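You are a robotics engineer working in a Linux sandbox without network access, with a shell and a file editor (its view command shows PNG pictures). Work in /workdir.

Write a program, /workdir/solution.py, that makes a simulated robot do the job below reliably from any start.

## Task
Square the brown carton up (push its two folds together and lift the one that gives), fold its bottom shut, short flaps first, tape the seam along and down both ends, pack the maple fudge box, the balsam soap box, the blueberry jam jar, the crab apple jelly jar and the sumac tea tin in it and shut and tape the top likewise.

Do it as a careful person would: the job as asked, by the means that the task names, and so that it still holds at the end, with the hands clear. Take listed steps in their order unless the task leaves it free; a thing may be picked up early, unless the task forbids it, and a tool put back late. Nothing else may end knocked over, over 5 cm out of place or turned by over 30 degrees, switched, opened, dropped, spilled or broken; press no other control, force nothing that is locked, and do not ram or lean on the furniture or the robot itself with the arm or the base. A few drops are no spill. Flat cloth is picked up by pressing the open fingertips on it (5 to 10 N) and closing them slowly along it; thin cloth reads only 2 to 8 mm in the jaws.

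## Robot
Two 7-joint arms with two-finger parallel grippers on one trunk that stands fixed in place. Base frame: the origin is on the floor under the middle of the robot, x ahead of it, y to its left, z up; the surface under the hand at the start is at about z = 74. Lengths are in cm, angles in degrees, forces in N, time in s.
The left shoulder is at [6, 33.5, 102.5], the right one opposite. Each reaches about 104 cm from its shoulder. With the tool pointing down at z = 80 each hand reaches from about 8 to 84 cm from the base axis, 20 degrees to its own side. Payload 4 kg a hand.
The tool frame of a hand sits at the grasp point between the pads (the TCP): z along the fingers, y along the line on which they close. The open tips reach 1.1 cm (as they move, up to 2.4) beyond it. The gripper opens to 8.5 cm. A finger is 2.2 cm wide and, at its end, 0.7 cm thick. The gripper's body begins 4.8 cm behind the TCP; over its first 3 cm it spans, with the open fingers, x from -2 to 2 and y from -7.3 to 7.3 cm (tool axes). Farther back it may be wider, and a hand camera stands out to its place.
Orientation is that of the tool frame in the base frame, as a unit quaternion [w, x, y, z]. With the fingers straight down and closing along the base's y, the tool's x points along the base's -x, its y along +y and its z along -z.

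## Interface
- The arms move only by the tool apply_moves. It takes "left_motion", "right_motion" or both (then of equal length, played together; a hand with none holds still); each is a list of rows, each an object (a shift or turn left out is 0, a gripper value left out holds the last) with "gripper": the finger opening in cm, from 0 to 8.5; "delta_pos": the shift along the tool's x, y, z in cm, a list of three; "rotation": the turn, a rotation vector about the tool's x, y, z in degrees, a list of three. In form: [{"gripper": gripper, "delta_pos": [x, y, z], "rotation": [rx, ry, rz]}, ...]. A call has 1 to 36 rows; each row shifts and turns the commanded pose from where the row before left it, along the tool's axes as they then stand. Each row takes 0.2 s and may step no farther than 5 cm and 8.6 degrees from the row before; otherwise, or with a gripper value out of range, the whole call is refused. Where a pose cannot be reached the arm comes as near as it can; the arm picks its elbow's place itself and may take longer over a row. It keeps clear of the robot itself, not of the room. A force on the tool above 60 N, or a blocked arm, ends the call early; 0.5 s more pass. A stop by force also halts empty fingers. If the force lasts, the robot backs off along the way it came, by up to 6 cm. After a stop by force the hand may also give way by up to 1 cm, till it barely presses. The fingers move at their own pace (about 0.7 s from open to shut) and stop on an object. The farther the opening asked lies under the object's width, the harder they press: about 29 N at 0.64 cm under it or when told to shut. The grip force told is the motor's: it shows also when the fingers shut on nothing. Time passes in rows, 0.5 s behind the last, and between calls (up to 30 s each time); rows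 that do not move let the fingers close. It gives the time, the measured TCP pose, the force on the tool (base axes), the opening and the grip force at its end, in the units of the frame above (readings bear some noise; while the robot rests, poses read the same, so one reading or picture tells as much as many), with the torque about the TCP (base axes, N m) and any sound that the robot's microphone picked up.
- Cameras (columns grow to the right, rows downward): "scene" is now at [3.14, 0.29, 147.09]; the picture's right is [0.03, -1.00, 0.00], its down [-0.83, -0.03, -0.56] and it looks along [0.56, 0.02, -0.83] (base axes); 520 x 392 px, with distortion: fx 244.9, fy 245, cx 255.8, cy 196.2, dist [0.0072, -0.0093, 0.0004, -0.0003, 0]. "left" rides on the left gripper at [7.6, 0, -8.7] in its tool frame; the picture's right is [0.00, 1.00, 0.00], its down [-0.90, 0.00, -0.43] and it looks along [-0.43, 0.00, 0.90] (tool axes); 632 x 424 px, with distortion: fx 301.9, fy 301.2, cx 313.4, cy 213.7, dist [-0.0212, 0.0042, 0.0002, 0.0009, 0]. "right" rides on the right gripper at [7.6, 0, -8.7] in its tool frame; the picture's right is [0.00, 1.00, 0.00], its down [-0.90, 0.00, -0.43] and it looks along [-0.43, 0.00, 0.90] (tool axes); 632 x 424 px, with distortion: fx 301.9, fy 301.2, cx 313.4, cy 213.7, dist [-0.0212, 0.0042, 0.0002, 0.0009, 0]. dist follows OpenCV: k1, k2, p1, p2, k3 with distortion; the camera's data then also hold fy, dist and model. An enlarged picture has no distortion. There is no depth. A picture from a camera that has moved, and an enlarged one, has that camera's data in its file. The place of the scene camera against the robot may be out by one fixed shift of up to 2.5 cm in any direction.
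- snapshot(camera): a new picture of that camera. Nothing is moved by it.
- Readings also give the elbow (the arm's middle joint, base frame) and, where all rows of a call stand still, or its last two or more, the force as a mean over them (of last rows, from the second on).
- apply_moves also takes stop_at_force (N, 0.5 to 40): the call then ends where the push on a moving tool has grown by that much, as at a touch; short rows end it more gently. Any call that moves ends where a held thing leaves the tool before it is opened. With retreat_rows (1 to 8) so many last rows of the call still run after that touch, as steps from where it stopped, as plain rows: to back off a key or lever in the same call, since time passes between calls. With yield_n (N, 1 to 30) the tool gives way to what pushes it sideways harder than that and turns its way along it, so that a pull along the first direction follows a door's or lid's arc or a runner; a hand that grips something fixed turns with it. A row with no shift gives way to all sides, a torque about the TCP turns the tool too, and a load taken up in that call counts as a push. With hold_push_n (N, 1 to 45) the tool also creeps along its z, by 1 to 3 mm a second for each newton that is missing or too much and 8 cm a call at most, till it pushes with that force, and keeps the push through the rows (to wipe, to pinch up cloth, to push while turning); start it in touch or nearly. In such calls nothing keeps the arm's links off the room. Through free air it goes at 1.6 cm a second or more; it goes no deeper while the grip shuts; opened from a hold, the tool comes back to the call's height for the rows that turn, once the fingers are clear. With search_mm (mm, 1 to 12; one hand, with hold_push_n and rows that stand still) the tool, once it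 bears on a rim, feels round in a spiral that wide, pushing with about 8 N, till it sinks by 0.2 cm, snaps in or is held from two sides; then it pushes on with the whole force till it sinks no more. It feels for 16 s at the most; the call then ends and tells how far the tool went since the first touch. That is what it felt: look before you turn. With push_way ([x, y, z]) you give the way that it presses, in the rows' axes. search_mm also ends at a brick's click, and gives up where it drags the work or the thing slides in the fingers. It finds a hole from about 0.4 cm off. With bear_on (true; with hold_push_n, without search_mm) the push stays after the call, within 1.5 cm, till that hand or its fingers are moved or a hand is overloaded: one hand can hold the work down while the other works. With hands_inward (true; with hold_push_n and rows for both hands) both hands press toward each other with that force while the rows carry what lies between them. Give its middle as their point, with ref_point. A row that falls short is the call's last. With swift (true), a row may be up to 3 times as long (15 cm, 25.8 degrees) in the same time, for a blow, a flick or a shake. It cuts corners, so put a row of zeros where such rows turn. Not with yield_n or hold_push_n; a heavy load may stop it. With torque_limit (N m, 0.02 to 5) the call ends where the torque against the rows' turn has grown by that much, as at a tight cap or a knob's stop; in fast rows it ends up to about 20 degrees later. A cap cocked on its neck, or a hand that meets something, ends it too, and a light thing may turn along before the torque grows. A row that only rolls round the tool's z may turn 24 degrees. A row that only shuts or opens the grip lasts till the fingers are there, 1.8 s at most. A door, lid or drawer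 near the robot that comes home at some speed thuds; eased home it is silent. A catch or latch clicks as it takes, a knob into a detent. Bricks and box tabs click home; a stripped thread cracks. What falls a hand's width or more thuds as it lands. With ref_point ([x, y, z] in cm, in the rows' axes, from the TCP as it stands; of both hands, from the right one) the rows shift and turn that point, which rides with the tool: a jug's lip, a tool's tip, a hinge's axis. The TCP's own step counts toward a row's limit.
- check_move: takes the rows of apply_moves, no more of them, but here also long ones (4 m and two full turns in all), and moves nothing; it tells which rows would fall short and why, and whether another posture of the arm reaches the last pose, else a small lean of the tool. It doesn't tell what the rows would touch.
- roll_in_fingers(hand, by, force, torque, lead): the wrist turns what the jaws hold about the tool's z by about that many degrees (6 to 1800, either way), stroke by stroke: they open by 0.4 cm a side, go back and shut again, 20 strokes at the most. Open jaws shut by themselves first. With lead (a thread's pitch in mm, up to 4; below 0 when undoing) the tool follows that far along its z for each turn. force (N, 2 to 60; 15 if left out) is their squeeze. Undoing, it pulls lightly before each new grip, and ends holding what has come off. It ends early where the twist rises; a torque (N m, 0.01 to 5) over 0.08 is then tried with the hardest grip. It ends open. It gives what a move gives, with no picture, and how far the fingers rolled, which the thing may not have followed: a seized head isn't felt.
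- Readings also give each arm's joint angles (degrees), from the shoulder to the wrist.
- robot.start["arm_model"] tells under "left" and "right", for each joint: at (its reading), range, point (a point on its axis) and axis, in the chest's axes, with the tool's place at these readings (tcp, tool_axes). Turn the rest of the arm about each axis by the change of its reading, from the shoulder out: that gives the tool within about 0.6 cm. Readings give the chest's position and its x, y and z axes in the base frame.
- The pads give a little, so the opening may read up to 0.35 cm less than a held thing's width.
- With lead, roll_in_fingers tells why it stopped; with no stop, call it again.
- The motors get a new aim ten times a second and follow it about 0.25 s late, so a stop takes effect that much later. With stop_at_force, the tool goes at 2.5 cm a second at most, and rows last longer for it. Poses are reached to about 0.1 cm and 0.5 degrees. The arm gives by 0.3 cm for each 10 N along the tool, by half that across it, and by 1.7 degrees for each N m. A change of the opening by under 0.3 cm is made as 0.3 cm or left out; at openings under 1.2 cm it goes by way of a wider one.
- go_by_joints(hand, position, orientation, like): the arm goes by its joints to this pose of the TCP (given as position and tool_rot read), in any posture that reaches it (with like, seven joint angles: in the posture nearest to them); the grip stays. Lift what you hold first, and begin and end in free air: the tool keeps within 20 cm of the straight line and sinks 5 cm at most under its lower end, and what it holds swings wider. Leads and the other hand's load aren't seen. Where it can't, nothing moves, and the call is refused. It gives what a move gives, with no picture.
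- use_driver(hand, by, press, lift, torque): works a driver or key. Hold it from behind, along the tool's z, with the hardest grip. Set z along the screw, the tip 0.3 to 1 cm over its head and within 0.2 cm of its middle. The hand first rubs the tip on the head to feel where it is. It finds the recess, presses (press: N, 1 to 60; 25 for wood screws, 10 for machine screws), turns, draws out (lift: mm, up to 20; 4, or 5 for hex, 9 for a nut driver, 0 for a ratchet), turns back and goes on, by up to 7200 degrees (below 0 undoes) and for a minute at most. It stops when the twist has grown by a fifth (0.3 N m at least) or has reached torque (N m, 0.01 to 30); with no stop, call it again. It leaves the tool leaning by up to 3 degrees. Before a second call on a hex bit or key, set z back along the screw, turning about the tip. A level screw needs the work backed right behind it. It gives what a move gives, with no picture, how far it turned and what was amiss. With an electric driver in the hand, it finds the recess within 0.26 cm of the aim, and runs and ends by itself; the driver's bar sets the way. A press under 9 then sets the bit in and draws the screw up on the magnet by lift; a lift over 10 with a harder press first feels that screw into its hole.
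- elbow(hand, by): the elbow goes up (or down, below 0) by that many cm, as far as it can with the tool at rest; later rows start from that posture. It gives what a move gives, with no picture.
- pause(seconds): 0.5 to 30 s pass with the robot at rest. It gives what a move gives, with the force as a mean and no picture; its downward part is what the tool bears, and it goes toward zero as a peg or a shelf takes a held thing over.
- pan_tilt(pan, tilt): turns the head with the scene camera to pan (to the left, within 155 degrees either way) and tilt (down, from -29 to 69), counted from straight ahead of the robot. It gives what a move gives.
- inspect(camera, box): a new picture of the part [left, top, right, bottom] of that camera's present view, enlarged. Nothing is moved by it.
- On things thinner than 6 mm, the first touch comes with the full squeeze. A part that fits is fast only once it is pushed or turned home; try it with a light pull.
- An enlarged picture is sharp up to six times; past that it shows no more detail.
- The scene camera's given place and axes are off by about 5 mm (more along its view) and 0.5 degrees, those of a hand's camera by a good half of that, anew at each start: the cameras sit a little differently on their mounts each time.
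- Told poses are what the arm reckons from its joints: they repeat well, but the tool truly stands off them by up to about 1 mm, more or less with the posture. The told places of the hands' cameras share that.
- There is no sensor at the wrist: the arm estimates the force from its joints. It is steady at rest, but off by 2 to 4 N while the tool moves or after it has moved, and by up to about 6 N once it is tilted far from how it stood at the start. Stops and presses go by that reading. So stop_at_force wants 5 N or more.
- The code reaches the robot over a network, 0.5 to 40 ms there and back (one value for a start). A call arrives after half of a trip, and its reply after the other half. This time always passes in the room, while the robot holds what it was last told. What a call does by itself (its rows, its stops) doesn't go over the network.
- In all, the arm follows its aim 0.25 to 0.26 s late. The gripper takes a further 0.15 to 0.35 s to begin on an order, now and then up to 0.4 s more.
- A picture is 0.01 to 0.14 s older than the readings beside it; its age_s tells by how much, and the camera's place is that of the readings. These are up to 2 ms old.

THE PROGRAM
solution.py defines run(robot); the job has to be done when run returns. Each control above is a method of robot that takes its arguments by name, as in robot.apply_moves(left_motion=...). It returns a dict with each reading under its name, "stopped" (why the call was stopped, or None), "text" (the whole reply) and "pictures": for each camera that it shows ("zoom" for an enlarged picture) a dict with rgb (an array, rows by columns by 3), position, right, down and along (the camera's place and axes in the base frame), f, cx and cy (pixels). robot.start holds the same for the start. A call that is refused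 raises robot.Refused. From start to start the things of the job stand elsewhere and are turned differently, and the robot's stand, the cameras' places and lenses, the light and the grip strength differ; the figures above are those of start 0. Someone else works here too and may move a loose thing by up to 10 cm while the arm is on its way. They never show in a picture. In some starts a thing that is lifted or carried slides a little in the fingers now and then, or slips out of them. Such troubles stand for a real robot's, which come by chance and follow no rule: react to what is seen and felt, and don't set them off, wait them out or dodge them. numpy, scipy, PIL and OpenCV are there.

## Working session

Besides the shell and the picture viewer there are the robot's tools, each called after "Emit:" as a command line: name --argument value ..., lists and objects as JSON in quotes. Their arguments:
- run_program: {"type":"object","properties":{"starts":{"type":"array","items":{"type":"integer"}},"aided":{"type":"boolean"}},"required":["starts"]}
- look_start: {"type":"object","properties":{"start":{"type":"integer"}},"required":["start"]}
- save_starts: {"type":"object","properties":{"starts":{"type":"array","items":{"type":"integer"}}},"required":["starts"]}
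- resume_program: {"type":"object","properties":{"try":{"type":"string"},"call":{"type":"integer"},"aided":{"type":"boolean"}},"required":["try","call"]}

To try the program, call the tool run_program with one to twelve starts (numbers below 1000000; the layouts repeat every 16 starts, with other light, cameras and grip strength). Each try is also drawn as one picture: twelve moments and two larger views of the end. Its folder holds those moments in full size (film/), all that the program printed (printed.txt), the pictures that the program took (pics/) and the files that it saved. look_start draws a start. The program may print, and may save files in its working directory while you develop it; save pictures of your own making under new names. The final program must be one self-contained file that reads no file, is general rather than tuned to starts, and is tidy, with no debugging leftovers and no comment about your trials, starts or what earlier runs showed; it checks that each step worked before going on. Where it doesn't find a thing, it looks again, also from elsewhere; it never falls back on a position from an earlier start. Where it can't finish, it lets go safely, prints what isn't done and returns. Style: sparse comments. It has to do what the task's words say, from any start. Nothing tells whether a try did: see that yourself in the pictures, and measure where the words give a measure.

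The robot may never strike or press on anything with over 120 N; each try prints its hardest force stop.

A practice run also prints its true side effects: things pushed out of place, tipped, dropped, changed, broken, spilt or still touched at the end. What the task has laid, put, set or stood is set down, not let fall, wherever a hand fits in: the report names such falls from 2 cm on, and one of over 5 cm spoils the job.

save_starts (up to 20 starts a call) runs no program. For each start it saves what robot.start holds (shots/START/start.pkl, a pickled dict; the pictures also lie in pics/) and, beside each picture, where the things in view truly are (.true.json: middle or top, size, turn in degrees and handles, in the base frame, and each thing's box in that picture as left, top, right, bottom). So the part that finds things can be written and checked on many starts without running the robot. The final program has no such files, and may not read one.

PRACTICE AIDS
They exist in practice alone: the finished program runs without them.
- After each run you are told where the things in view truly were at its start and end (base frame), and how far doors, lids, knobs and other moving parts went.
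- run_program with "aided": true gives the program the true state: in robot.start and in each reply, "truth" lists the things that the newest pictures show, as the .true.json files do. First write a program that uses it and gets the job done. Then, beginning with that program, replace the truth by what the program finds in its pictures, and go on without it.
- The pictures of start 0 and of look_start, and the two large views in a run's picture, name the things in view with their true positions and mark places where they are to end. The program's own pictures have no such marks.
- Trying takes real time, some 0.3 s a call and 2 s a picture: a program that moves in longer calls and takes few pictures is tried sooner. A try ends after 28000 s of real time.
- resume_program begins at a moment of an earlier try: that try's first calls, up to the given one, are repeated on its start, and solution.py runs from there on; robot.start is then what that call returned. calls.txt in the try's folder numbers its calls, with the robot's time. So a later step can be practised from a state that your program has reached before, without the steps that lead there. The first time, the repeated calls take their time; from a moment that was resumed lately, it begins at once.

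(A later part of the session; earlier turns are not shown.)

Emit:
run_program --starts '[137,123,124,125,126,127,128,129,130,140,142,153]'

```text
start 137: the program ran to its end; ended at 244 s after 118 calls; force stops 0; side effects: none; picture: runs/077_start137/film.png
truly, at the start (base frame, cm): brown carton middle [45.2, -6.0, 74.2], turned -97.0 degrees; maple fudge box middle [39.0, 21.6, 75.7], turned -175.0 degrees; brown carton inside top [40.7, -5.4, 82.8], turned -97.0 degrees; balsam soap box middle [46.8, 12.6, 75.4], turned -97.0 degrees; blueberry jam jar middle [25.6, 8.4, 77.0], turned 78.0 degrees; crab apple jelly jar middle [28.0, 23.1, 77.0], turned -141.0 degrees; sumac tea tin middle [58.6, 10.9, 77.1], turned -121.0 degrees; brown carton back wall middle [43.2, -22.8, 75.2], turned to 178.0 degrees (shut 90.0, open 0.0); brown carton left wall middle [45.6, -2.5, 74.9], turned to 2.0 degrees (shut 90.0, open 0.0); brown carton front bottom flap middle [35.8, -4.9, 74.2], turned to 0.0 degrees (shut 90.0, open 0.0); brown carton back bottom flap middle [33.9, -21.7, 75.2], turned to 0.0 degrees (shut 90.0, open 0.0); brown carton front top flap middle [54.5, -7.1, 74.2], turned to 0.0 degrees (shut 90.0, open 0.0); brown carton back top flap middle [52.5, -23.9, 75.2], turned to 0.0 degrees (shut 90.0, open 0.0); brown carton left bottom flap middle [36.6, -1.4, 74.9], turned to 0.0 degrees (shut 90.0, open 0.0); brown carton left top flap middle [54.5, -3.5, 74.9], turned to 0.0 degrees (shut 90.0, open 0.0); carton leaflet middle [71.6, -18.0, 87.3], turned -106.0 degrees
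truly, at the end (base frame, cm): brown carton middle [45.2, -6.0, 74.2], turned -97.0 degrees; maple fudge box middle [39.0, 21.6, 75.7], turned -175.0 degrees; brown carton inside top [40.7, -5.4, 82.8], turned -97.0 degrees; balsam soap box middle [51.2, 10.7, 75.4], turned -98.0 degrees; blueberry jam jar middle [25.6, 8.4, 77.0], turned 78.0 degrees; crab apple jelly jar middle [28.0, 23.1, 77.0], turned -141.0 degrees; sumac tea tin middle [59.8, 10.7, 77.1], turned -120.0 degrees; red tape gun middle [38.1, -42.1, 76.9], turned 8.0 degrees; brown carton right bottom flap middle [33.8, -25.3, 74.5], turned to -0.0 degrees (shut 90.0, open 0.0); brown carton right wall middle [42.8, -26.3, 74.5], turned to 2.0 degrees (shut 90.0, open 0.0); brown carton back bottom flap middle [33.9, -21.7, 75.2], turned to 0.0 degrees (shut 90.0, open 0.0); brown carton back wall middle [43.2, -22.8, 75.2], turned to 178.0 degrees (shut 90.0, open 0.0); brown carton right top flap middle [51.7, -27.4, 74.5], turned to -0.0 degrees (shut 90.0, open 0.0); brown carton back top flap middle [52.5, -23.9, 75.2], turned to 0.0 degrees (shut 90.0, open 0.0)
truly, parts that move: brown carton back wall turns from 90 (shut) to 0 (open) degrees: 178 at the start, 178 to 178 on the way, 178 at the end; brown carton left wall turns from 90 (shut) to 0 (open) degrees: 2 at the start, 2 to 2 on the way, 2 at the end; brown carton front bottom flap turns from 90 (shut) to 0 (open) degrees: 0 at the start, 0 to 0 on the way, 0 at the end; brown carton back bottom flap turns from 90 (shut) to 0 (open) degrees: 0 at the start, 0 to 0 on the way, 0 at the end; brown carton front top flap turns from 90 (shut) to 0 (open) degrees: 0 at the start, 0 to 0 on the way, 0 at the end; brown carton back top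 flap turns from 90 (shut) to 0 (open) degrees: 0 at the start, 0 to 0 on the way, 0 at the end; brown carton left bottom flap turns from 90 (shut) to 0 (open) degrees: 0 at the start, 0 to 0 on the way, 0 at the end; brown carton left top flap turns from 90 (shut) to 0 (open) degrees: 0 at the start, 0 to 0 on the way, 0 at the end
Stopped while making room: the goods stay in the way.
Not done: making room, squaring the carton up, folding the first short flap, standing the carton up, shutting the bottom, taping the bottom, turning the carton over, packing, shutting the top, taping the top.

start 123: the program ran to its end; ended at 1136 s after 525 calls; force stops 0; side effects: none; picture: runs/077_start123/film.png
truly, at the start (base frame, cm): brown carton middle [45.2, -2.1, 74.2], turned -93.0 degrees; maple fudge box middle [44.1, 25.0, 75.7], turned -27.0 degrees; brown carton inside top [40.8, -1.8, 82.8], turned -93.0 degrees; balsam soap box middle [29.6, 29.2, 75.4], turned -100.0 degrees; blueberry jam jar middle [51.3, 36.3, 77.0], turned 178.0 degrees; crab apple jelly jar middle [38.2, 16.5, 77.0], turned -103.0 degrees; sumac tea tin middle [64.6, 20.2, 77.1], turned 143.0 degrees; brown carton back wall middle [44.5, -19.0, 75.2], turned to 178.0 degrees (shut 90.0, open 0.0); brown carton back bottom flap middle [35.1, -18.6, 75.2], turned to 0.0 degrees (shut 90.0, open 0.0); brown carton back top flap middle [53.8, -19.5, 75.2], turned to 0.0 degrees (shut 90.0, open 0.0); brown carton left wall middle [45.4, 1.5, 74.9], turned to 2.0 degrees (shut 90.0, open 0.0); brown carton front bottom flap middle [35.9, -1.6, 74.2], turned to 0.0 degrees (shut 90.0, open 0.0); brown carton front top flap middle [54.6, -2.5, 74.2], turned to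 0.0 degrees (shut 90.0, open 0.0); brown carton left bottom flap middle [36.4, 1.9, 74.9], turned to 0.0 degrees (shut 90.0, open 0.0); brown carton left top flap middle [54.4, 1.0, 74.9], turned to 0.0 degrees (shut 90.0, open 0.0); carton leaflet middle [77.6, -14.4, 87.3], turned -85.0 degrees
truly, at the end (base frame, cm): brown carton middle [43.5, -0.4, 79.2], turned 22.0 degrees; maple fudge box middle [40.6, -10.7, 76.5], turned 21.0 degrees; balsam soap box middle [54.3, -5.3, 76.1], turned 22.0 degrees; blueberry jam jar middle [48.0, -7.7, 77.3], turned 138.0 degrees; crab apple jelly jar middle [48.3, -13.4, 77.3], turned 128.0 degrees; sumac tea tin middle [44.5, -3.5, 77.4], turned 33.0 degrees; red tape gun middle [47.3, -41.1, 76.9], turned 1.0 degrees; brown carton left top flap middle [39.7, -11.1, 83.9], turned to 89.9 degrees (shut 90.0, open 0.0); brown carton left wall middle [35.8, -12.9, 79.2], turned to 87.7 degrees (shut 90.0, open 0.0); brown carton back top flap middle [49.0, -12.2, 84.3], turned to 90.1 degrees (shut 90.0, open 0.0); brown carton back wall middle [50.6, -16.2, 79.2], turned to 92.3 degrees (shut 90.0, open 0.0); brown carton left bottom flap middle [39.7, -11.1, 74.5], turned to 89.7 degrees (shut 90.0, open 0.0)
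truly, parts that move: brown carton back wall turns from 90 (shut) to 0 (open) degrees: 178 at the start, 89 to 178 on the way, 92.3 at the end; brown carton back bottom flap turns from 90 (shut) to 0 (open) degrees: 0 at the start, 0 to 90.3 on the way, 90 at the end; brown carton back top flap turns from 90 (shut) to 0 (open) degrees: 0 at the start, -0.5 to 90.3 on the way, 90.1 at the end; brown carton left wall turns from 90 (shut) to 0 (open) degrees: 2 at the start, 2 to 91 on the way, 87.7 at the end; brown carton front bottom flap turns from 90 (shut) to 0 (open) degrees: 0 at the start, -2.2 to 90.3 on the way, 90 at the end; brown carton front top flap turns from 90 (shut) to 0 (open) degrees: 0 at the start, 0 to 90.3 on the way, 90.2 at the end; brown carton left bottom flap turns from 90 (shut) to 0 (open) degrees: 0 at the start, 0 to 136.9 on the way, 89.7 at the end; brown carton left top flap turns from 90 (shut) to 0 (open) degrees: 0 at the start, 0 to 130.2 on the way, 89.9 at the end
Once more: the tape gun slipped out.
The carton is packed and taped.

start 124: the program ran to its end; ended at 932 s after 407 calls; force stops 0; side effects: none; picture: runs/077_start124/film.png
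truly, at the start (base frame, cm): brown carton middle [35.4, -4.3, 74.2], turned -92.0 degrees; maple fudge box middle [41.0, 22.5, 75.7], turned 74.0 degrees; brown carton inside top [30.9, -4.1, 82.8], turned -92.0 degrees; balsam soap box middle [54.6, 30.5, 75.4], turned 51.0 degrees; blueberry jam jar middle [39.1, 32.7, 77.0], turned -48.0 degrees; crab apple jelly jar middle [49.3, 11.5, 77.0], turned 147.0 degrees; sumac tea tin middle [31.1, 20.7, 77.1], turned 37.0 degrees; brown carton left top flap middle [44.5, -1.1, 74.9], turned to 0.0 degrees (shut 90.0, open 0.0); brown carton front top flap middle [44.8, -4.6, 74.2], turned to 0.0 degrees (shut 90.0, open 0.0); brown carton left wall middle [35.5, -0.8, 74.9], turned to 2.0 degrees (shut 90.0, open 0.0); brown carton back top flap middle [44.2, -21.6, 75.2], turned to 0.0 degrees (shut 90.0, open 0.0); brown carton back wall middle [34.8, -21.3, 75.2], turned to 178.0 degrees (shut 90.0, open 0.0); carton leaflet middle [72.2, -3.9, 87.3], turned -96.0 degrees; brown carton left bottom flap middle [26.5, -0.5, 74.9], turned to 0.0 degrees (shut 90.0, open 0.0); brown carton front bottom flap middle [26.0, -4.0, 74.2], turned to 0.0 degrees (shut 90.0, open 0.0); brown carton back bottom flap middle [25.4, -20.9, 75.2], turned to 0.0 degrees (shut 90.0, open 0.0)
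truly, at the end (base frame, cm): brown carton middle [35.9, 5.1, 79.2], turned 31.0 degrees; maple fudge box middle [34.9, -5.8, 76.5], turned 31.0 degrees; balsam soap box middle [47.2, 1.5, 76.1], turned 31.0 degrees; blueberry jam jar middle [41.5, -1.9, 77.3], turned -107.0 degrees; crab apple jelly jar middle [42.9, -7.5, 77.3], turned 118.0 degrees; sumac tea tin middle [37.1, 1.7, 77.4], turned 68.0 degrees; red tape gun middle [47.9, -44.4, 76.9], turned 5.0 degrees; brown carton left top flap middle [33.9, -6.1, 83.9], turned to 90.0 degrees (shut 90.0, open 0.0); brown carton left wall middle [30.3, -8.5, 79.2], turned to 87.7 degrees (shut 90.0, open 0.0); brown carton back wall middle [45.5, -9.4, 79.2], turned to 92.3 degrees (shut 90.0, open 0.0); brown carton back top flap middle [43.3, -5.7, 84.3], turned to 90.2 degrees (shut 90.0, open 0.0)
truly, parts that move: brown carton left top flap turns from 90 (shut) to 0 (open) degrees: 0 at the start, 0 to 130.7 on the way, 90 at the end; brown carton front top flap turns from 90 (shut) to 0 (open) degrees: 0 at the start, -1.4 to 90.3 on the way, 90.2 at the end; brown carton left wall turns from 90 (shut) to 0 (open) degrees: 2 at the start, 2 to 90.3 on the way, 87.7 at the end; brown carton back top flap turns from 90 (shut) to 0 (open) degrees: 0 at the start, -0.8 to 90.3 on the way, 90.2 at the end; brown carton back wall turns from 90 (shut) to 0 (open) degrees: 178 at the start, 89.7 to 178 on the way, 92.3 at the end; brown carton left bottom flap turns from 90 (shut) to 0 (open) degrees: 0 at the start, 0 to 134.7 on the way, 89.7 at the end; brown carton front bottom flap turns from 90 (shut) to 0 (open) degrees: 0 at the start, -3.4 to 90.3 on the way, 90 at the end; brown carton back bottom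 flap turns from 90 (shut) to 0 (open) degrees: 0 at the start, -0.2 to 90.3 on the way, 90 at the end
The carton is packed and taped.

start 125: the program ran to its end; ended at 895 s after 410 calls; force stops 0; side effects: none; picture: runs/077_start125/film.png
truly, at the start (base frame, cm): brown carton middle [39.1, -18.4, 74.2], turned -90.0 degrees; maple fudge box middle [44.9, 15.0, 75.7], turned 25.0 degrees; brown carton inside top [34.6, -18.4, 82.8], turned -90.0 degrees; balsam soap box middle [46.8, 1.2, 75.4], turned -1.0 degrees; blueberry jam jar middle [30.6, 13.7, 77.0], turned -13.0 degrees; crab apple jelly jar middle [33.2, 23.3, 77.0], turned 47.0 degrees; sumac tea tin middle [37.5, 4.4, 77.1], turned 153.0 degrees; brown carton back top flap middle [48.4, -35.5, 75.2], turned to 0.0 degrees (shut 90.0, open 0.0); brown carton back wall middle [39.0, -35.4, 75.2], turned to 178.0 degrees (shut 90.0, open 0.0); brown carton front top flap middle [48.5, -18.5, 74.2], turned to 0.0 degrees (shut 90.0, open 0.0); brown carton left top flap middle [48.1, -14.9, 74.9], turned to 0.0 degrees (shut 90.0, open 0.0); brown carton left wall middle [39.1, -14.9, 74.9], turned to 2.0 degrees (shut 90.0, open 0.0); brown carton back bottom flap middle [29.7, -35.4, 75.2], turned to 0.0 degrees (shut 90.0, open 0.0); brown carton front bottom flap middle [29.7, -18.4, 74.2], turned to 0.0 degrees (shut 90.0, open 0.0); brown carton left bottom flap middle [30.1, -14.9, 74.9], turned to 0.0 degrees (shut 90.0, open 0.0); carton leaflet middle [78.6, -10.8, 87.3], turned -87.0 degrees
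truly, at the end (base frame, cm): brown carton middle [43.7, -0.1, 79.2], turned 22.0 degrees; maple fudge box middle [40.8, -10.8, 76.5], turned 22.0 degrees; balsam soap box middle [54.8, -5.3, 76.1], turned -158.0 degrees; blueberry jam jar middle [48.4, -7.8, 77.3], turned -21.0 degrees; crab apple jelly jar middle [48.7, -13.5, 77.3], turned -111.0 degrees; sumac tea tin middle [44.4, -3.5, 77.4], turned 175.0 degrees; red tape gun middle [40.3, -61.5, 76.9], turned -21.0 degrees; brown carton left top flap middle [39.9, -10.8, 83.9], turned to 90.0 degrees (shut 90.0, open 0.0); brown carton left wall middle [35.9, -12.6, 79.2], turned to 87.7 degrees (shut 90.0, open 0.0); brown carton back top flap middle [49.2, -11.9, 84.3], turned to 90.2 degrees (shut 90.0, open 0.0); brown carton back wall middle [50.8, -15.9, 79.2], turned to 92.3 degrees (shut 90.0, open 0.0); brown carton left bottom flap middle [39.9, -10.8, 74.5], turned to 89.7 degrees (shut 90.0, open 0.0)
truly, parts that move: brown carton back top flap turns from 90 (shut) to 0 (open) degrees: 0 at the start, -0.4 to 90.3 on the way, 90.2 at the end; brown carton back wall turns from 90 (shut) to 0 (open) degrees: 178 at the start, 87.9 to 178 on the way, 92.3 at the end; brown carton front top flap turns from 90 (shut) to 0 (open) degrees: 0 at the start, -0.3 to 90.3 on the way, 90.2 at the end; brown carton left top flap turns from 90 (shut) to 0 (open) degrees: 0 at the start, -0.3 to 129.1 on the way, 90 at the end; brown carton left wall turns from 90 (shut) to 0 (open) degrees: 2 at the start, 2 to 92.1 on the way, 87.7 at the end; brown carton back bottom flap turns from 90 (shut) to 0 (open) degrees: 0 at the start, -0.3 to 90.3 on the way, 90 at the end; brown carton front bottom flap turns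 from 90 (shut) to 0 (open) degrees: 0 at the start, -2.6 to 90.3 on the way, 90 at the end; brown carton left bottom flap turns from 90 (shut) to 0 (open) degrees: 0 at the start, 0 to 135.5 on the way, 89.7 at the end
Once more: the carton slipped from the hands.
The carton is packed and taped.

start 126: the program ran to its end; ended at 892 s after 385 calls; force stops 0; side effects: none; picture: runs/077_start126/film.png
truly, at the start (base frame, cm): brown carton middle [42.3, -2.1, 74.2], turned -94.0 degrees; maple fudge box middle [54.7, 30.8, 75.7], turned 92.0 degrees; brown carton inside top [37.8, -1.8, 82.8], turned -94.0 degrees; balsam soap box middle [52.7, 20.1, 75.4], turned -37.0 degrees; blueberry jam jar middle [20.7, 7.7, 77.0], turned -47.0 degrees; crab apple jelly jar middle [27.9, 32.1, 77.0], turned -4.0 degrees; sumac tea tin middle [43.9, 32.8, 77.1], turned -143.0 degrees; brown carton left wall middle [42.6, 1.4, 74.9], turned to 2.0 degrees (shut 90.0, open 0.0); brown carton left top flap middle [51.5, 0.7, 74.9], turned to 0.0 degrees (shut 90.0, open 0.0); brown carton front top flap middle [51.6, -2.8, 74.2], turned to 0.0 degrees (shut 90.0, open 0.0); brown carton back wall middle [41.0, -19.1, 75.2], turned to 178.0 degrees (shut 90.0, open 0.0); brown carton left bottom flap middle [33.6, 2.0, 74.9], turned to 0.0 degrees (shut 90.0, open 0.0); brown carton back top flap middle [50.4, -19.8, 75.2], turned to 0.0 degrees (shut 90.0, open 0.0); brown carton front bottom flap middle [32.9, -1.4, 74.2], turned to 0.0 degrees (shut 90.0, open 0.0); brown carton back bottom flap middle [31.7, -18.4, 75.2], turned to 0.0 degrees (shut 90.0, open 0.0); carton leaflet middle [72.2, -25.8, 87.3], turned -105.0 degrees
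truly, at the end (base frame, cm): brown carton middle [38.6, 3.3, 79.2], turned 28.0 degrees; maple fudge box middle [37.1, -7.6, 76.5], turned 28.0 degrees; balsam soap box middle [50.0, -0.6, 76.1], turned -152.0 degrees; blueberry jam jar middle [44.1, -3.8, 77.3], turned -107.0 degrees; crab apple jelly jar middle [44.7, -9.5, 77.3], turned -157.0 degrees; sumac tea tin middle [39.9, 0.1, 77.4], turned -116.0 degrees; red tape gun middle [39.4, -49.8, 76.9], turned 12.0 degrees; brown carton left top flap middle [36.0, -7.8, 83.9], turned to 90.0 degrees (shut 90.0, open 0.0); brown carton left wall middle [32.3, -10.0, 79.2], turned to 87.7 degrees (shut 90.0, open 0.0); brown carton back wall middle [47.4, -11.7, 79.2], turned to 92.3 degrees (shut 90.0, open 0.0); brown carton back top flap middle [45.4, -7.9, 84.3], turned to 90.1 degrees (shut 90.0, open 0.0)
truly, parts that move: brown carton left wall turns from 90 (shut) to 0 (open) degrees: 2 at the start, 2 to 92.5 on the way, 87.7 at the end; brown carton left top flap turns from 90 (shut) to 0 (open) degrees: 0 at the start, 0 to 130.5 on the way, 90 at the end; brown carton front top flap turns from 90 (shut) to 0 (open) degrees: 0 at the start, -0.8 to 90.3 on the way, 90.2 at the end; brown carton back wall turns from 90 (shut) to 0 (open) degrees: 178 at the start, 87.5 to 178 on the way, 92.3 at the end; brown carton left bottom flap turns from 90 (shut) to 0 (open) degrees: 0 at the start, 0 to 134.9 on the way, 89.7 at the end; brown carton back top flap turns from 90 (shut) to 0 (open) degrees: 0 at the start, -1.4 to 90.3 on the way, 90.1 at the end; brown carton front bottom flap turns from 90 (shut) to 0 (open) degrees: 0 at the start, -3.2 to 90.3 on the way, 90 at the end; brown carton back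 bottom flap turns from 90 (shut) to 0 (open) degrees: 0 at the start, -0.1 to 90.3 on the way, 90 at the end
The carton is packed and taped.

start 127: the program ran to its end; ended at 386 s after 177 calls; force stops 0; side effects: none; picture: runs/077_start127/film.png
truly, at the start (base frame, cm): brown carton middle [47.8, -1.2, 74.2], turned -71.0 degrees; maple fudge box middle [52.3, 31.6, 75.7], turned 12.0 degrees; brown carton inside top [43.6, -2.6, 82.8], turned -71.0 degrees; balsam soap box middle [40.6, 25.9, 75.4], turned -176.0 degrees; blueberry jam jar middle [52.8, 18.3, 77.0], turned -142.0 degrees; crab apple jelly jar middle [35.6, 35.7, 77.0], turned 20.0 degrees; sumac tea tin middle [67.1, 14.2, 77.1], turned -160.0 degrees; brown carton left bottom flap middle [38.2, -0.8, 74.9], turned to 0.0 degrees (shut 90.0, open 0.0); brown carton front bottom flap middle [39.0, -4.2, 74.2], turned to 0.0 degrees (shut 90.0, open 0.0); brown carton left wall middle [46.7, 2.1, 74.9], turned to 2.0 degrees (shut 90.0, open 0.0); brown carton back bottom flap middle [44.5, -20.3, 75.2], turned to 0.0 degrees (shut 90.0, open 0.0); brown carton left top flap middle [55.2, 5.1, 74.9], turned to 0.0 degrees (shut 90.0, open 0.0); brown carton back wall middle [53.3, -17.2, 75.2], turned to 178.0 degrees (shut 90.0, open 0.0); brown carton front top flap middle [56.7, 1.9, 74.2], turned to 0.0 degrees (shut 90.0, open 0.0); brown carton back top flap middle [62.2, -14.2, 75.2], turned to 0.0 degrees (shut 90.0, open 0.0)
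truly, at the end (base frame, cm): brown carton middle [44.0, 0.0, 87.6], turned -157.0 degrees; maple fudge box middle [52.3, 31.6, 75.7], turned 12.0 degrees; brown carton inside top [47.4, -8.0, 92.1], turned -157.0 degrees; balsam soap box middle [40.6, 25.9, 75.4], turned -176.0 degrees; blueberry jam jar middle [52.8, 18.3, 77.0], turned -142.0 degrees; crab apple jelly jar middle [35.6, 35.7, 77.0], turned 20.0 degrees; sumac tea tin middle [67.1, 14.2, 77.1], turned -160.0 degrees; brown carton right wall middle [35.8, -12.8, 87.6], turned to 87.7 degrees (shut 90.0, open 0.0); brown carton right bottom flap middle [39.9, -11.3, 92.3], turned to 90.0 degrees (shut 90.0, open 0.0); brown carton back wall middle [50.1, -16.2, 87.6], turned to 92.3 degrees (shut 90.0, open 0.0); brown carton back bottom flap middle [48.4, -12.2, 92.7], turned to 90.2 degrees (shut 90.0, open 0.0); brown carton right top flap middle [35.8, -12.8, 78.7], turned to -0.0 degrees (shut 90.0, open 0.0); brown carton back top flap middle [50.1, -16.1, 78.3], turned to 0.9 degrees (shut 90.0, open 0.0); red tape gun middle [65.5, -21.2, 79.8], turned -160.0 degrees; brown carton front bottom flap middle [45.7, -3.9, 92.7], turned to 90.3 degrees (shut 90.0, open 0.0)
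truly, parts that move: brown carton left bottom flap turns from 90 (shut) to 0 (open) degrees: 0 at the start, 0 to 135.5 on the way, 90 at the end; brown carton front bottom flap turns from 90 (shut) to 0 (open) degrees: 0 at the start, -2.6 to 90.3 on the way, 90.3 at the end; brown carton left wall turns from 90 (shut) to 0 (open) degrees: 2 at the start, 2 to 89.1 on the way, 87.7 at the end; brown carton back bottom flap turns from 90 (shut) to 0 (open) degrees: 0 at the start, -0.4 to 90.3 on the way, 90.2 at the end; brown carton left top flap turns from 90 (shut) to 0 (open) degrees: 0 at the start, 0 to 0 on the way, 0 at the end; brown carton back wall turns from 90 (shut) to 0 (open) degrees: 178 at the start, 90.9 to 178 on the way, 92.3 at the end; brown carton front top flap turns from 90 (shut) to 0 (open) degrees: 0 at the start, 0 to 1.5 on the way, 1.1 at the end; brown carton back top flap turns from 90 (shut) to 0 (open) degrees: 0 at the start, -0.3 to 1.5 on the way, 0.9 at the end
Once more: the tape gun slipped out.
Stopped while taping the bottom: the tape gun is not to be seen.
Not done: taping the bottom, turning the carton over, packing, shutting the top, taping the top.

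start 128: the program ran to its end; ended at 979 s after 440 calls; force stops 0; side effects: none; picture: runs/077_start128/film.png
truly, at the start (base frame, cm): brown carton middle [59.2, -20.5, 74.2], turned -68.0 degrees; maple fudge box middle [45.0, 24.1, 75.7], turned 29.0 degrees; brown carton inside top [55.1, -22.2, 82.8], turned -68.0 degrees; balsam soap box middle [66.3, 4.1, 75.4], turned 119.0 degrees; blueberry jam jar middle [51.6, 7.7, 77.0], turned -66.0 degrees; crab apple jelly jar middle [38.9, 12.8, 77.0], turned 104.0 degrees; sumac tea tin middle [40.7, 0.3, 77.1], turned -105.0 degrees; brown carton front bottom flap middle [50.5, -24.0, 74.2], turned to 0.0 degrees (shut 90.0, open 0.0); brown carton left bottom flap middle [49.6, -20.6, 74.9], turned to 0.0 degrees (shut 90.0, open 0.0); brown carton back bottom flap middle [56.8, -39.8, 75.2], turned to 0.0 degrees (shut 90.0, open 0.0); brown carton left wall middle [57.9, -17.2, 74.9], turned to 2.0 degrees (shut 90.0, open 0.0); brown carton back wall middle [65.5, -36.3, 75.2], turned to 178.0 degrees (shut 90.0, open 0.0); brown carton left top flap middle [66.3, -13.9, 74.9], turned to 0.0 degrees (shut 90.0, open 0.0); brown carton front top flap middle [67.9, -17.0, 74.2], turned to 0.0 degrees (shut 90.0, open 0.0); brown carton back top flap middle [74.3, -32.8, 75.2], turned to 0.0 degrees (shut 90.0, open 0.0); red tape gun middle [61.5, -58.7, 76.9], turned 22.0 degrees
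truly, at the end (base frame, cm): brown carton middle [45.1, -1.1, 79.2], turned 20.0 degrees; maple fudge box middle [41.6, -11.2, 76.5], turned 20.0 degrees; balsam soap box middle [55.5, -6.4, 76.1], turned 20.0 degrees; blueberry jam jar middle [49.3, -8.4, 77.3], turned -48.0 degrees; crab apple jelly jar middle [49.3, -14.1, 77.3], turned 94.0 degrees; sumac tea tin middle [45.6, -4.2, 77.4], turned -26.0 degrees; brown carton left top flap middle [41.1, -11.8, 83.9], turned to 89.9 degrees (shut 90.0, open 0.0); brown carton left wall middle [37.1, -13.4, 79.2], turned to 87.7 degrees (shut 90.0, open 0.0); brown carton back top flap middle [50.3, -13.1, 84.3], turned to 90.1 degrees (shut 90.0, open 0.0); brown carton back wall middle [51.8, -17.2, 79.2], turned to 92.3 degrees (shut 90.0, open 0.0); red tape gun middle [60.9, -58.9, 76.9], turned 21.0 degrees; brown carton left bottom flap middle [41.1, -11.8, 74.5], turned to 89.7 degrees (shut 90.0, open 0.0)
truly, parts that move: brown carton front bottom flap turns from 90 (shut) to 0 (open) degrees: 0 at the start, -2.6 to 90.3 on the way, 90 at the end; brown carton left bottom flap turns from 90 (shut) to 0 (open) degrees: 0 at the start, 0 to 134.5 on the way, 89.7 at the end; brown carton back bottom flap turns from 90 (shut) to 0 (open) degrees: 0 at the start, -0.3 to 90.3 on the way, 90 at the end; brown carton left wall turns from 90 (shut) to 0 (open) degrees: 2 at the start, 2 to 91.2 on the way, 87.7 at the end; brown carton back wall turns from 90 (shut) to 0 (open) degrees: 178 at the start, 88.8 to 178 on the way, 92.3 at the end; brown carton left top flap turns from 90 (shut) to 0 (open) degrees: 0 at the start, 0 to 130.7 on the way, 89.9 at the end; brown carton front top flap turns from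 90 (shut) to 0 (open) degrees: 0 at the start, -1.5 to 90.3 on the way, 90.2 at the end; brown carton back top flap turns from 90 (shut) to 0 (open) degrees: 0 at the start, -0.4 to 90.3 on the way, 90.1 at the end
The carton is packed and taped.

start 129: the program ran to its end; ended at 1053 s after 467 calls; force stops 0; side effects: none; picture: runs/077_start129/film.png
truly, at the start (base frame, cm): brown carton middle [37.0, -24.5, 74.2], turned -90.0 degrees; maple fudge box middle [46.1, -1.5, 75.7], turned -1.0 degrees; brown carton inside top [32.5, -24.5, 82.8], turned -90.0 degrees; balsam soap box middle [27.5, 14.9, 75.4], turned 148.0 degrees; blueberry jam jar middle [20.6, -5.4, 77.0], turned -84.0 degrees; crab apple jelly jar middle [31.6, -7.5, 77.0], turned 72.0 degrees; sumac tea tin middle [53.8, -10.6, 77.1], turned -91.0 degrees; brown carton left wall middle [37.0, -21.0, 74.9], turned to 2.0 degrees (shut 90.0, open 0.0); brown carton back top flap middle [46.4, -41.5, 75.2], turned to 0.0 degrees (shut 90.0, open 0.0); brown carton left top flap middle [46.0, -21.0, 74.9], turned to 0.0 degrees (shut 90.0, open 0.0); brown carton left bottom flap middle [28.0, -21.0, 74.9], turned to 0.0 degrees (shut 90.0, open 0.0); brown carton back wall middle [37.0, -41.5, 75.2], turned to 178.0 degrees (shut 90.0, open 0.0); brown carton front top flap middle [46.4, -24.5, 74.2], turned to 0.0 degrees (shut 90.0, open 0.0); brown carton front bottom flap middle [27.6, -24.5, 74.2], turned to 0.0 degrees (shut 90.0, open 0.0); carton leaflet middle [77.9, -33.0, 87.3], turned -90.0 degrees; brown carton back bottom flap middle [27.6, -41.5, 75.2], turned to 0.0 degrees (shut 90.0, open 0.0)
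truly, at the end (base frame, cm): brown carton middle [42.8, 0.1, 79.2], turned 23.0 degrees; maple fudge box middle [40.1, -10.5, 76.5], turned 23.0 degrees; balsam soap box middle [53.7, -4.7, 76.1], turned 22.0 degrees; blueberry jam jar middle [47.6, -7.2, 77.3], turned 30.0 degrees; crab apple jelly jar middle [47.8, -12.9, 77.3], turned 64.0 degrees; sumac tea tin middle [43.7, -3.0, 77.4], turned 114.0 degrees; red tape gun middle [39.2, -67.4, 76.9], turned 5.0 degrees; brown carton left top flap middle [39.2, -10.7, 83.9], turned to 89.9 degrees (shut 90.0, open 0.0); brown carton left wall middle [35.3, -12.5, 79.2], turned to 87.7 degrees (shut 90.0, open 0.0); brown carton back top flap middle [48.5, -11.7, 84.3], turned to 90.1 degrees (shut 90.0, open 0.0); brown carton back wall middle [50.2, -15.7, 79.2], turned to 92.3 degrees (shut 90.0, open 0.0)
truly, parts that move: brown carton left wall turns from 90 (shut) to 0 (open) degrees: 2 at the start, 2 to 90.4 on the way, 87.7 at the end; brown carton back top flap turns from 90 (shut) to 0 (open) degrees: 0 at the start, -0.6 to 90.3 on the way, 90.1 at the end; brown carton left top flap turns from 90 (shut) to 0 (open) degrees: 0 at the start, 0 to 129.7 on the way, 89.9 at the end; brown carton left bottom flap turns from 90 (shut) to 0 (open) degrees: 0 at the start, 0 to 135.2 on the way, 89.7 at the end; brown carton back wall turns from 90 (shut) to 0 (open) degrees: 178 at the start, 89.6 to 178 on the way, 92.3 at the end; brown carton front top flap turns from 90 (shut) to 0 (open) degrees: 0 at the start, -0.9 to 90.3 on the way, 90.2 at the end; brown carton front bottom flap turns from 90 (shut) to 0 (open) degrees: 0 at the start, -2.6 to 90.3 on the way, 90 at the end; brown carton back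 bottom flap turns from 90 (shut) to 0 (open) degrees: 0 at the start, -0.3 to 90.3 on the way, 90 at the end
Once more: the tape gun slipped out.
The carton is packed and taped.

start 130: the program ran to its end; ended at 1005 s after 457 calls; force stops 0; side effects: none; picture: runs/077_start130/film.png
truly, at the start (base frame, cm): brown carton middle [52.0, -4.5, 74.2], turned -90.0 degrees; maple fudge box middle [53.7, 31.5, 75.7], turned -145.0 degrees; brown carton inside top [47.5, -4.5, 82.8], turned -90.0 degrees; balsam soap box middle [61.5, 12.7, 75.4], turned 171.0 degrees; blueberry jam jar middle [43.8, 32.8, 77.0], turned -3.0 degrees; crab apple jelly jar middle [42.2, 18.6, 77.0], turned 61.0 degrees; sumac tea tin middle [72.5, 20.4, 77.1], turned 93.0 degrees; brown carton left bottom flap middle [43.0, -1.0, 74.9], turned to 0.0 degrees (shut 90.0, open 0.0); brown carton front bottom flap middle [42.6, -4.5, 74.2], turned to 0.0 degrees (shut 90.0, open 0.0); brown carton left wall middle [52.0, -1.0, 74.9], turned to 2.0 degrees (shut 90.0, open 0.0); brown carton back bottom flap middle [42.6, -21.5, 75.2], turned to 0.0 degrees (shut 90.0, open 0.0); brown carton back wall middle [52.0, -21.5, 75.2], turned to 178.0 degrees (shut 90.0, open 0.0); brown carton left top flap middle [61.0, -1.0, 74.9], turned to 0.0 degrees (shut 90.0, open 0.0); brown carton front top flap middle [61.4, -4.5, 74.2], turned to 0.0 degrees (shut 90.0, open 0.0); brown carton back top flap middle [61.4, -21.5, 75.2], turned to 0.0 degrees (shut 90.0, open 0.0)
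truly, at the end (base frame, cm): brown carton middle [45.5, -1.3, 79.2], turned 20.0 degrees; maple fudge box middle [42.1, -11.4, 76.5], turned 19.0 degrees; balsam soap box middle [55.8, -6.7, 76.1], turned 19.0 degrees; blueberry jam jar middle [49.6, -8.9, 77.3], turned -43.0 degrees; crab apple jelly jar middle [49.5, -14.5, 77.3], turned -39.0 degrees; sumac tea tin middle [46.1, -4.5, 77.4], turned -157.0 degrees; red tape gun middle [54.1, -47.8, 76.9], turned 4.0 degrees; brown carton left top flap middle [41.2, -11.9, 83.9], turned to 89.9 degrees (shut 90.0, open 0.0); brown carton left wall middle [37.2, -13.5, 79.2], turned to 87.7 degrees (shut 90.0, open 0.0); brown carton back top flap middle [50.5, -13.3, 84.3], turned to 90.1 degrees (shut 90.0, open 0.0); brown carton back wall middle [51.9, -17.4, 79.2], turned to 92.3 degrees (shut 90.0, open 0.0); brown carton left bottom flap middle [41.2, -11.9, 74.5], turned to 89.7 degrees (shut 90.0, open 0.0)
truly, parts that move: brown carton left bottom flap turns from 90 (shut) to 0 (open) degrees: 0 at the start, 0 to 135.7 on the way, 89.7 at the end; brown carton front bottom flap turns from 90 (shut) to 0 (open) degrees: 0 at the start, -1.8 to 90.3 on the way, 90 at the end; brown carton left wall turns from 90 (shut) to 0 (open) degrees: 2 at the start, 2 to 90.1 on the way, 87.7 at the end; brown carton back bottom flap turns from 90 (shut) to 0 (open) degrees: 0 at the start, 0 to 90.3 on the way, 90 at the end; brown carton back wall turns from 90 (shut) to 0 (open) degrees: 178 at the start, 89.9 to 178 on the way, 92.3 at the end; brown carton left top flap turns from 90 (shut) to 0 (open) degrees: 0 at the start, 0 to 130.6 on the way, 89.9 at the end; brown carton front top flap turns from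 90 (shut) to 0 (open) degrees: 0 at the start, 0 to 90.3 on the way, 90.2 at the end; brown carton back top flap turns from 90 (shut) to 0 (open) degrees: 0 at the start, -0.8 to 90.3 on the way, 90.1 at the end
The carton is packed and taped.

start 140: the program ran to its end; ended at 1067 s after 472 calls; force stops 0; side effects: none; picture: runs/077_start140/film.png
truly, at the start (base frame, cm): brown carton middle [35.4, -4.3, 74.2], turned -92.0 degrees; maple fudge box middle [41.0, 22.5, 75.7], turned 74.0 degrees; brown carton inside top [30.9, -4.1, 82.8], turned -92.0 degrees; balsam soap box middle [54.6, 30.5, 75.4], turned 51.0 degrees; blueberry jam jar middle [39.1, 32.7, 77.0], turned -48.0 degrees; crab apple jelly jar middle [49.3, 11.5, 77.0], turned 147.0 degrees; sumac tea tin middle [31.1, 20.7, 77.1], turned 37.0 degrees; brown carton front top flap middle [44.8, -4.6, 74.2], turned to 0.0 degrees (shut 90.0, open 0.0); brown carton back top flap middle [44.2, -21.6, 75.2], turned to 0.0 degrees (shut 90.0, open 0.0); brown carton left top flap middle [44.5, -1.1, 74.9], turned to 0.0 degrees (shut 90.0, open 0.0); brown carton back wall middle [34.8, -21.3, 75.2], turned to 178.0 degrees (shut 90.0, open 0.0); brown carton left wall middle [35.5, -0.8, 74.9], turned to 2.0 degrees (shut 90.0, open 0.0); carton leaflet middle [72.2, -3.9, 87.3], turned -96.0 degrees; brown carton left bottom flap middle [26.5, -0.5, 74.9], turned to 0.0 degrees (shut 90.0, open 0.0); brown carton front bottom flap middle [26.0, -4.0, 74.2], turned to 0.0 degrees (shut 90.0, open 0.0); brown carton back bottom flap middle [25.4, -20.9, 75.2], turned to 0.0 degrees (shut 90.0, open 0.0)
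truly, at the end (base frame, cm): brown carton middle [35.7, 5.2, 79.2], turned 32.0 degrees; maple fudge box middle [34.2, -5.7, 76.5], turned 31.0 degrees; balsam soap box middle [47.0, 2.1, 76.1], turned 31.0 degrees; blueberry jam jar middle [41.3, -1.6, 77.3], turned -104.0 degrees; crab apple jelly jar middle [42.6, -7.1, 77.3], turned 115.0 degrees; sumac tea tin middle [36.9, 2.0, 77.4], turned 69.0 degrees; red tape gun middle [47.4, -44.5, 76.9], turned 4.0 degrees; brown carton left top flap middle [33.8, -6.1, 83.9], turned to 89.9 degrees (shut 90.0, open 0.0); brown carton left wall middle [30.2, -8.5, 79.2], turned to 87.7 degrees (shut 90.0, open 0.0); brown carton back wall middle [45.4, -9.3, 79.2], turned to 92.3 degrees (shut 90.0, open 0.0); brown carton back top flap middle [43.1, -5.6, 84.3], turned to 90.1 degrees (shut 90.0, open 0.0)
truly, parts that move: brown carton front top flap turns from 90 (shut) to 0 (open) degrees: 0 at the start, -1 to 90.3 on the way, 90.2 at the end; brown carton back top flap turns from 90 (shut) to 0 (open) degrees: 0 at the start, -1.5 to 90.3 on the way, 90.1 at the end; brown carton left top flap turns from 90 (shut) to 0 (open) degrees: 0 at the start, 0 to 130.7 on the way, 89.9 at the end; brown carton back wall turns from 90 (shut) to 0 (open) degrees: 178 at the start, 85.8 to 178 on the way, 92.3 at the end; brown carton left wall turns from 90 (shut) to 0 (open) degrees: 2 at the start, 2 to 94.2 on the way, 87.7 at the end; brown carton left bottom flap turns from 90 (shut) to 0 (open) degrees: 0 at the start, 0 to 134.5 on the way, 89.7 at the end; brown carton front bottom flap turns from 90 (shut) to 0 (open) degrees: 0 at the start, -3.5 to 90.3 on the way, 90 at the end; brown carton back bottom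 flap turns from 90 (shut) to 0 (open) degrees: 0 at the start, -0.9 to 90.3 on the way, 90 at the end
Once more: the tape gun slipped out.
Once more: the tape gun slipped out.
The carton is packed and taped.

start 142: the program ran to its end; ended at 1013 s after 455 calls; force stops 0; side effects: none; picture: runs/077_start142/film.png
truly, at the start (base frame, cm): brown carton middle [42.3, -2.1, 74.2], turned -94.0 degrees; maple fudge box middle [54.7, 30.8, 75.7], turned 92.0 degrees; brown carton inside top [37.8, -1.8, 82.8], turned -94.0 degrees; balsam soap box middle [52.7, 20.1, 75.4], turned -37.0 degrees; blueberry jam jar middle [20.7, 7.7, 77.0], turned -47.0 degrees; crab apple jelly jar middle [27.9, 32.1, 77.0], turned -4.0 degrees; sumac tea tin middle [43.9, 32.8, 77.1], turned -143.0 degrees; brown carton back top flap middle [50.4, -19.8, 75.2], turned to 0.0 degrees (shut 90.0, open 0.0); brown carton front top flap middle [51.6, -2.8, 74.2], turned to 0.0 degrees (shut 90.0, open 0.0); brown carton back wall middle [41.0, -19.1, 75.2], turned to 178.0 degrees (shut 90.0, open 0.0); carton leaflet middle [72.2, -25.8, 87.3], turned -105.0 degrees; brown carton left top flap middle [51.5, 0.7, 74.9], turned to 0.0 degrees (shut 90.0, open 0.0); brown carton left wall middle [42.6, 1.4, 74.9], turned to 2.0 degrees (shut 90.0, open 0.0); brown carton back bottom flap middle [31.7, -18.4, 75.2], turned to 0.0 degrees (shut 90.0, open 0.0); brown carton front bottom flap middle [32.9, -1.4, 74.2], turned to 0.0 degrees (shut 90.0, open 0.0); brown carton left bottom flap middle [33.6, 2.0, 74.9], turned to 0.0 degrees (shut 90.0, open 0.0)
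truly, at the end (base frame, cm): brown carton middle [38.2, 3.2, 79.2], turned 29.0 degrees; maple fudge box middle [36.5, -7.9, 76.5], turned 29.0 degrees; balsam soap box middle [49.5, -0.8, 76.1], turned -151.0 degrees; blueberry jam jar middle [43.5, -3.8, 77.4], turned -108.0 degrees; crab apple jelly jar middle [44.5, -9.7, 77.3], turned -156.0 degrees; sumac tea tin middle [39.1, -0.2, 77.4], turned -114.0 degrees; red tape gun middle [39.1, -50.1, 76.9], turned 12.0 degrees; brown carton left top flap middle [35.7, -7.9, 83.9], turned to 90.0 degrees (shut 90.0, open 0.0); brown carton left wall middle [32.0, -10.2, 79.2], turned to 87.7 degrees (shut 90.0, open 0.0); brown carton back wall middle [47.1, -11.7, 79.2], turned to 92.3 degrees (shut 90.0, open 0.0); brown carton back top flap middle [45.0, -8.0, 84.3], turned to 90.1 degrees (shut 90.0, open 0.0)
truly, parts that move: brown carton back top flap turns from 90 (shut) to 0 (open) degrees: 0 at the start, -0.6 to 90.3 on the way, 90.1 at the end; brown carton front top flap turns from 90 (shut) to 0 (open) degrees: 0 at the start, -0.6 to 90.3 on the way, 90.3 at the end; brown carton back wall turns from 90 (shut) to 0 (open) degrees: 178 at the start, 88 to 178 on the way, 92.3 at the end; brown carton left top flap turns from 90 (shut) to 0 (open) degrees: 0 at the start, 0 to 129.8 on the way, 90 at the end; brown carton left wall turns from 90 (shut) to 0 (open) degrees: 2 at the start, 2 to 92 on the way, 87.7 at the end; brown carton back bottom flap turns from 90 (shut) to 0 (open) degrees: 0 at the start, -0.5 to 90.3 on the way, 90 at the end; brown carton front bottom flap turns from 90 (shut) to 0 (open) degrees: 0 at the start, -2.4 to 90.3 on the way, 90 at the end; brown carton left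 bottom flap turns from 90 (shut) to 0 (open) degrees: 0 at the start, 0 to 135.9 on the way, 89.7 at the end
Once more: the carton slipped from the hands.
Once more: the tape does not show all the way.
The carton is packed and taped.

start 153: the program ran to its end; ended at 1054 s after 468 calls; force stops 0; side effects: none; picture: runs/077_start153/film.png
truly, at the start (base frame, cm): brown carton middle [45.2, -6.0, 74.2], turned -97.0 degrees; maple fudge box middle [39.0, 21.6, 75.7], turned -175.0 degrees; brown carton inside top [40.7, -5.4, 82.8], turned -97.0 degrees; balsam soap box middle [46.8, 12.6, 75.4], turned -97.0 degrees; blueberry jam jar middle [25.6, 8.4, 77.0], turned 78.0 degrees; crab apple jelly jar middle [28.0, 23.1, 77.0], turned -141.0 degrees; sumac tea tin middle [58.6, 10.9, 77.1], turned -121.0 degrees; brown carton back top flap middle [52.5, -23.9, 75.2], turned to 0.0 degrees (shut 90.0, open 0.0); brown carton back wall middle [43.2, -22.8, 75.2], turned to 178.0 degrees (shut 90.0, open 0.0); carton leaflet middle [71.6, -18.0, 87.3], turned -106.0 degrees; brown carton front top flap middle [54.5, -7.1, 74.2], turned to 0.0 degrees (shut 90.0, open 0.0); brown carton back bottom flap middle [33.9, -21.7, 75.2], turned to 0.0 degrees (shut 90.0, open 0.0); brown carton left top flap middle [54.5, -3.5, 74.9], turned to 0.0 degrees (shut 90.0, open 0.0); brown carton left wall middle [45.6, -2.5, 74.9], turned to 2.0 degrees (shut 90.0, open 0.0); red tape gun middle [38.1, -42.1, 76.9], turned 8.0 degrees; brown carton front bottom flap middle [35.8, -4.9, 74.2], turned to 0.0 degrees (shut 90.0, open 0.0)
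truly, at the end (base frame, cm): brown carton middle [36.6, 4.3, 79.2], turned 30.0 degrees; maple fudge box middle [35.2, -6.5, 76.5], turned -150.0 degrees; balsam soap box middle [47.9, 0.8, 76.1], turned -150.0 degrees; blueberry jam jar middle [42.2, -2.6, 77.3], turned 48.0 degrees; crab apple jelly jar middle [43.3, -8.3, 77.3], turned 70.0 degrees; sumac tea tin middle [37.7, 1.4, 77.4], turned 19.0 degrees; red tape gun middle [38.5, -41.8, 76.9], turned 9.0 degrees; brown carton left top flap middle [34.3, -6.8, 83.9], turned to 89.9 degrees (shut 90.0, open 0.0); brown carton left wall middle [30.7, -9.1, 79.2], turned to 87.7 degrees (shut 90.0, open 0.0); brown carton back wall middle [45.9, -10.3, 79.2], turned to 92.3 degrees (shut 90.0, open 0.0); brown carton back top flap middle [43.7, -6.6, 84.3], turned to 90.1 degrees (shut 90.0, open 0.0)
truly, parts that move: brown carton back top flap turns from 90 (shut) to 0 (open) degrees: 0 at the start, -1 to 90.3 on the way, 90.1 at the end; brown carton back wall turns from 90 (shut) to 0 (open) degrees: 178 at the start, 87.5 to 178 on the way, 92.3 at the end; brown carton front top flap turns from 90 (shut) to 0 (open) degrees: 0 at the start, -0.5 to 90.3 on the way, 90.2 at the end; brown carton back bottom flap turns from 90 (shut) to 0 (open) degrees: 0 at the start, -0.1 to 90.3 on the way, 90 at the end; brown carton left top flap turns from 90 (shut) to 0 (open) degrees: 0 at the start, 0 to 130.2 on the way, 89.9 at the end; brown carton left wall turns from 90 (shut) to 0 (open) degrees: 2 at the start, 2 to 92.5 on the way, 87.7 at the end; brown carton front bottom flap turns from 90 (shut) to 0 (open) degrees: 0 at the start, -3.4 to 90.3 on the way, 90 at the end; brown carton left bottom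 flap turns from 90 (shut) to 0 (open) degrees: 0 at the start, 0 to 134.5 on the way, 89.7 at the end
Once more: the carton slipped from the hands.
The carton is packed and taped.
```

```bash
cd /workdir; ls runs/077_start127/pics | tail -20; ls runs/077_start137/pics | wc -l
```

```text
149_right.json
149_right.png
151_right.json
151_right.png
165_right.json
165_right.png
172_right.json
172_right.png
177_right.json
177_right.png
194_right.json
194_right.png
196_right.json
196_right.png
198_right.json
198_right.png
202_right.json
202_right.png
204_right.json
204_right.png
78
```

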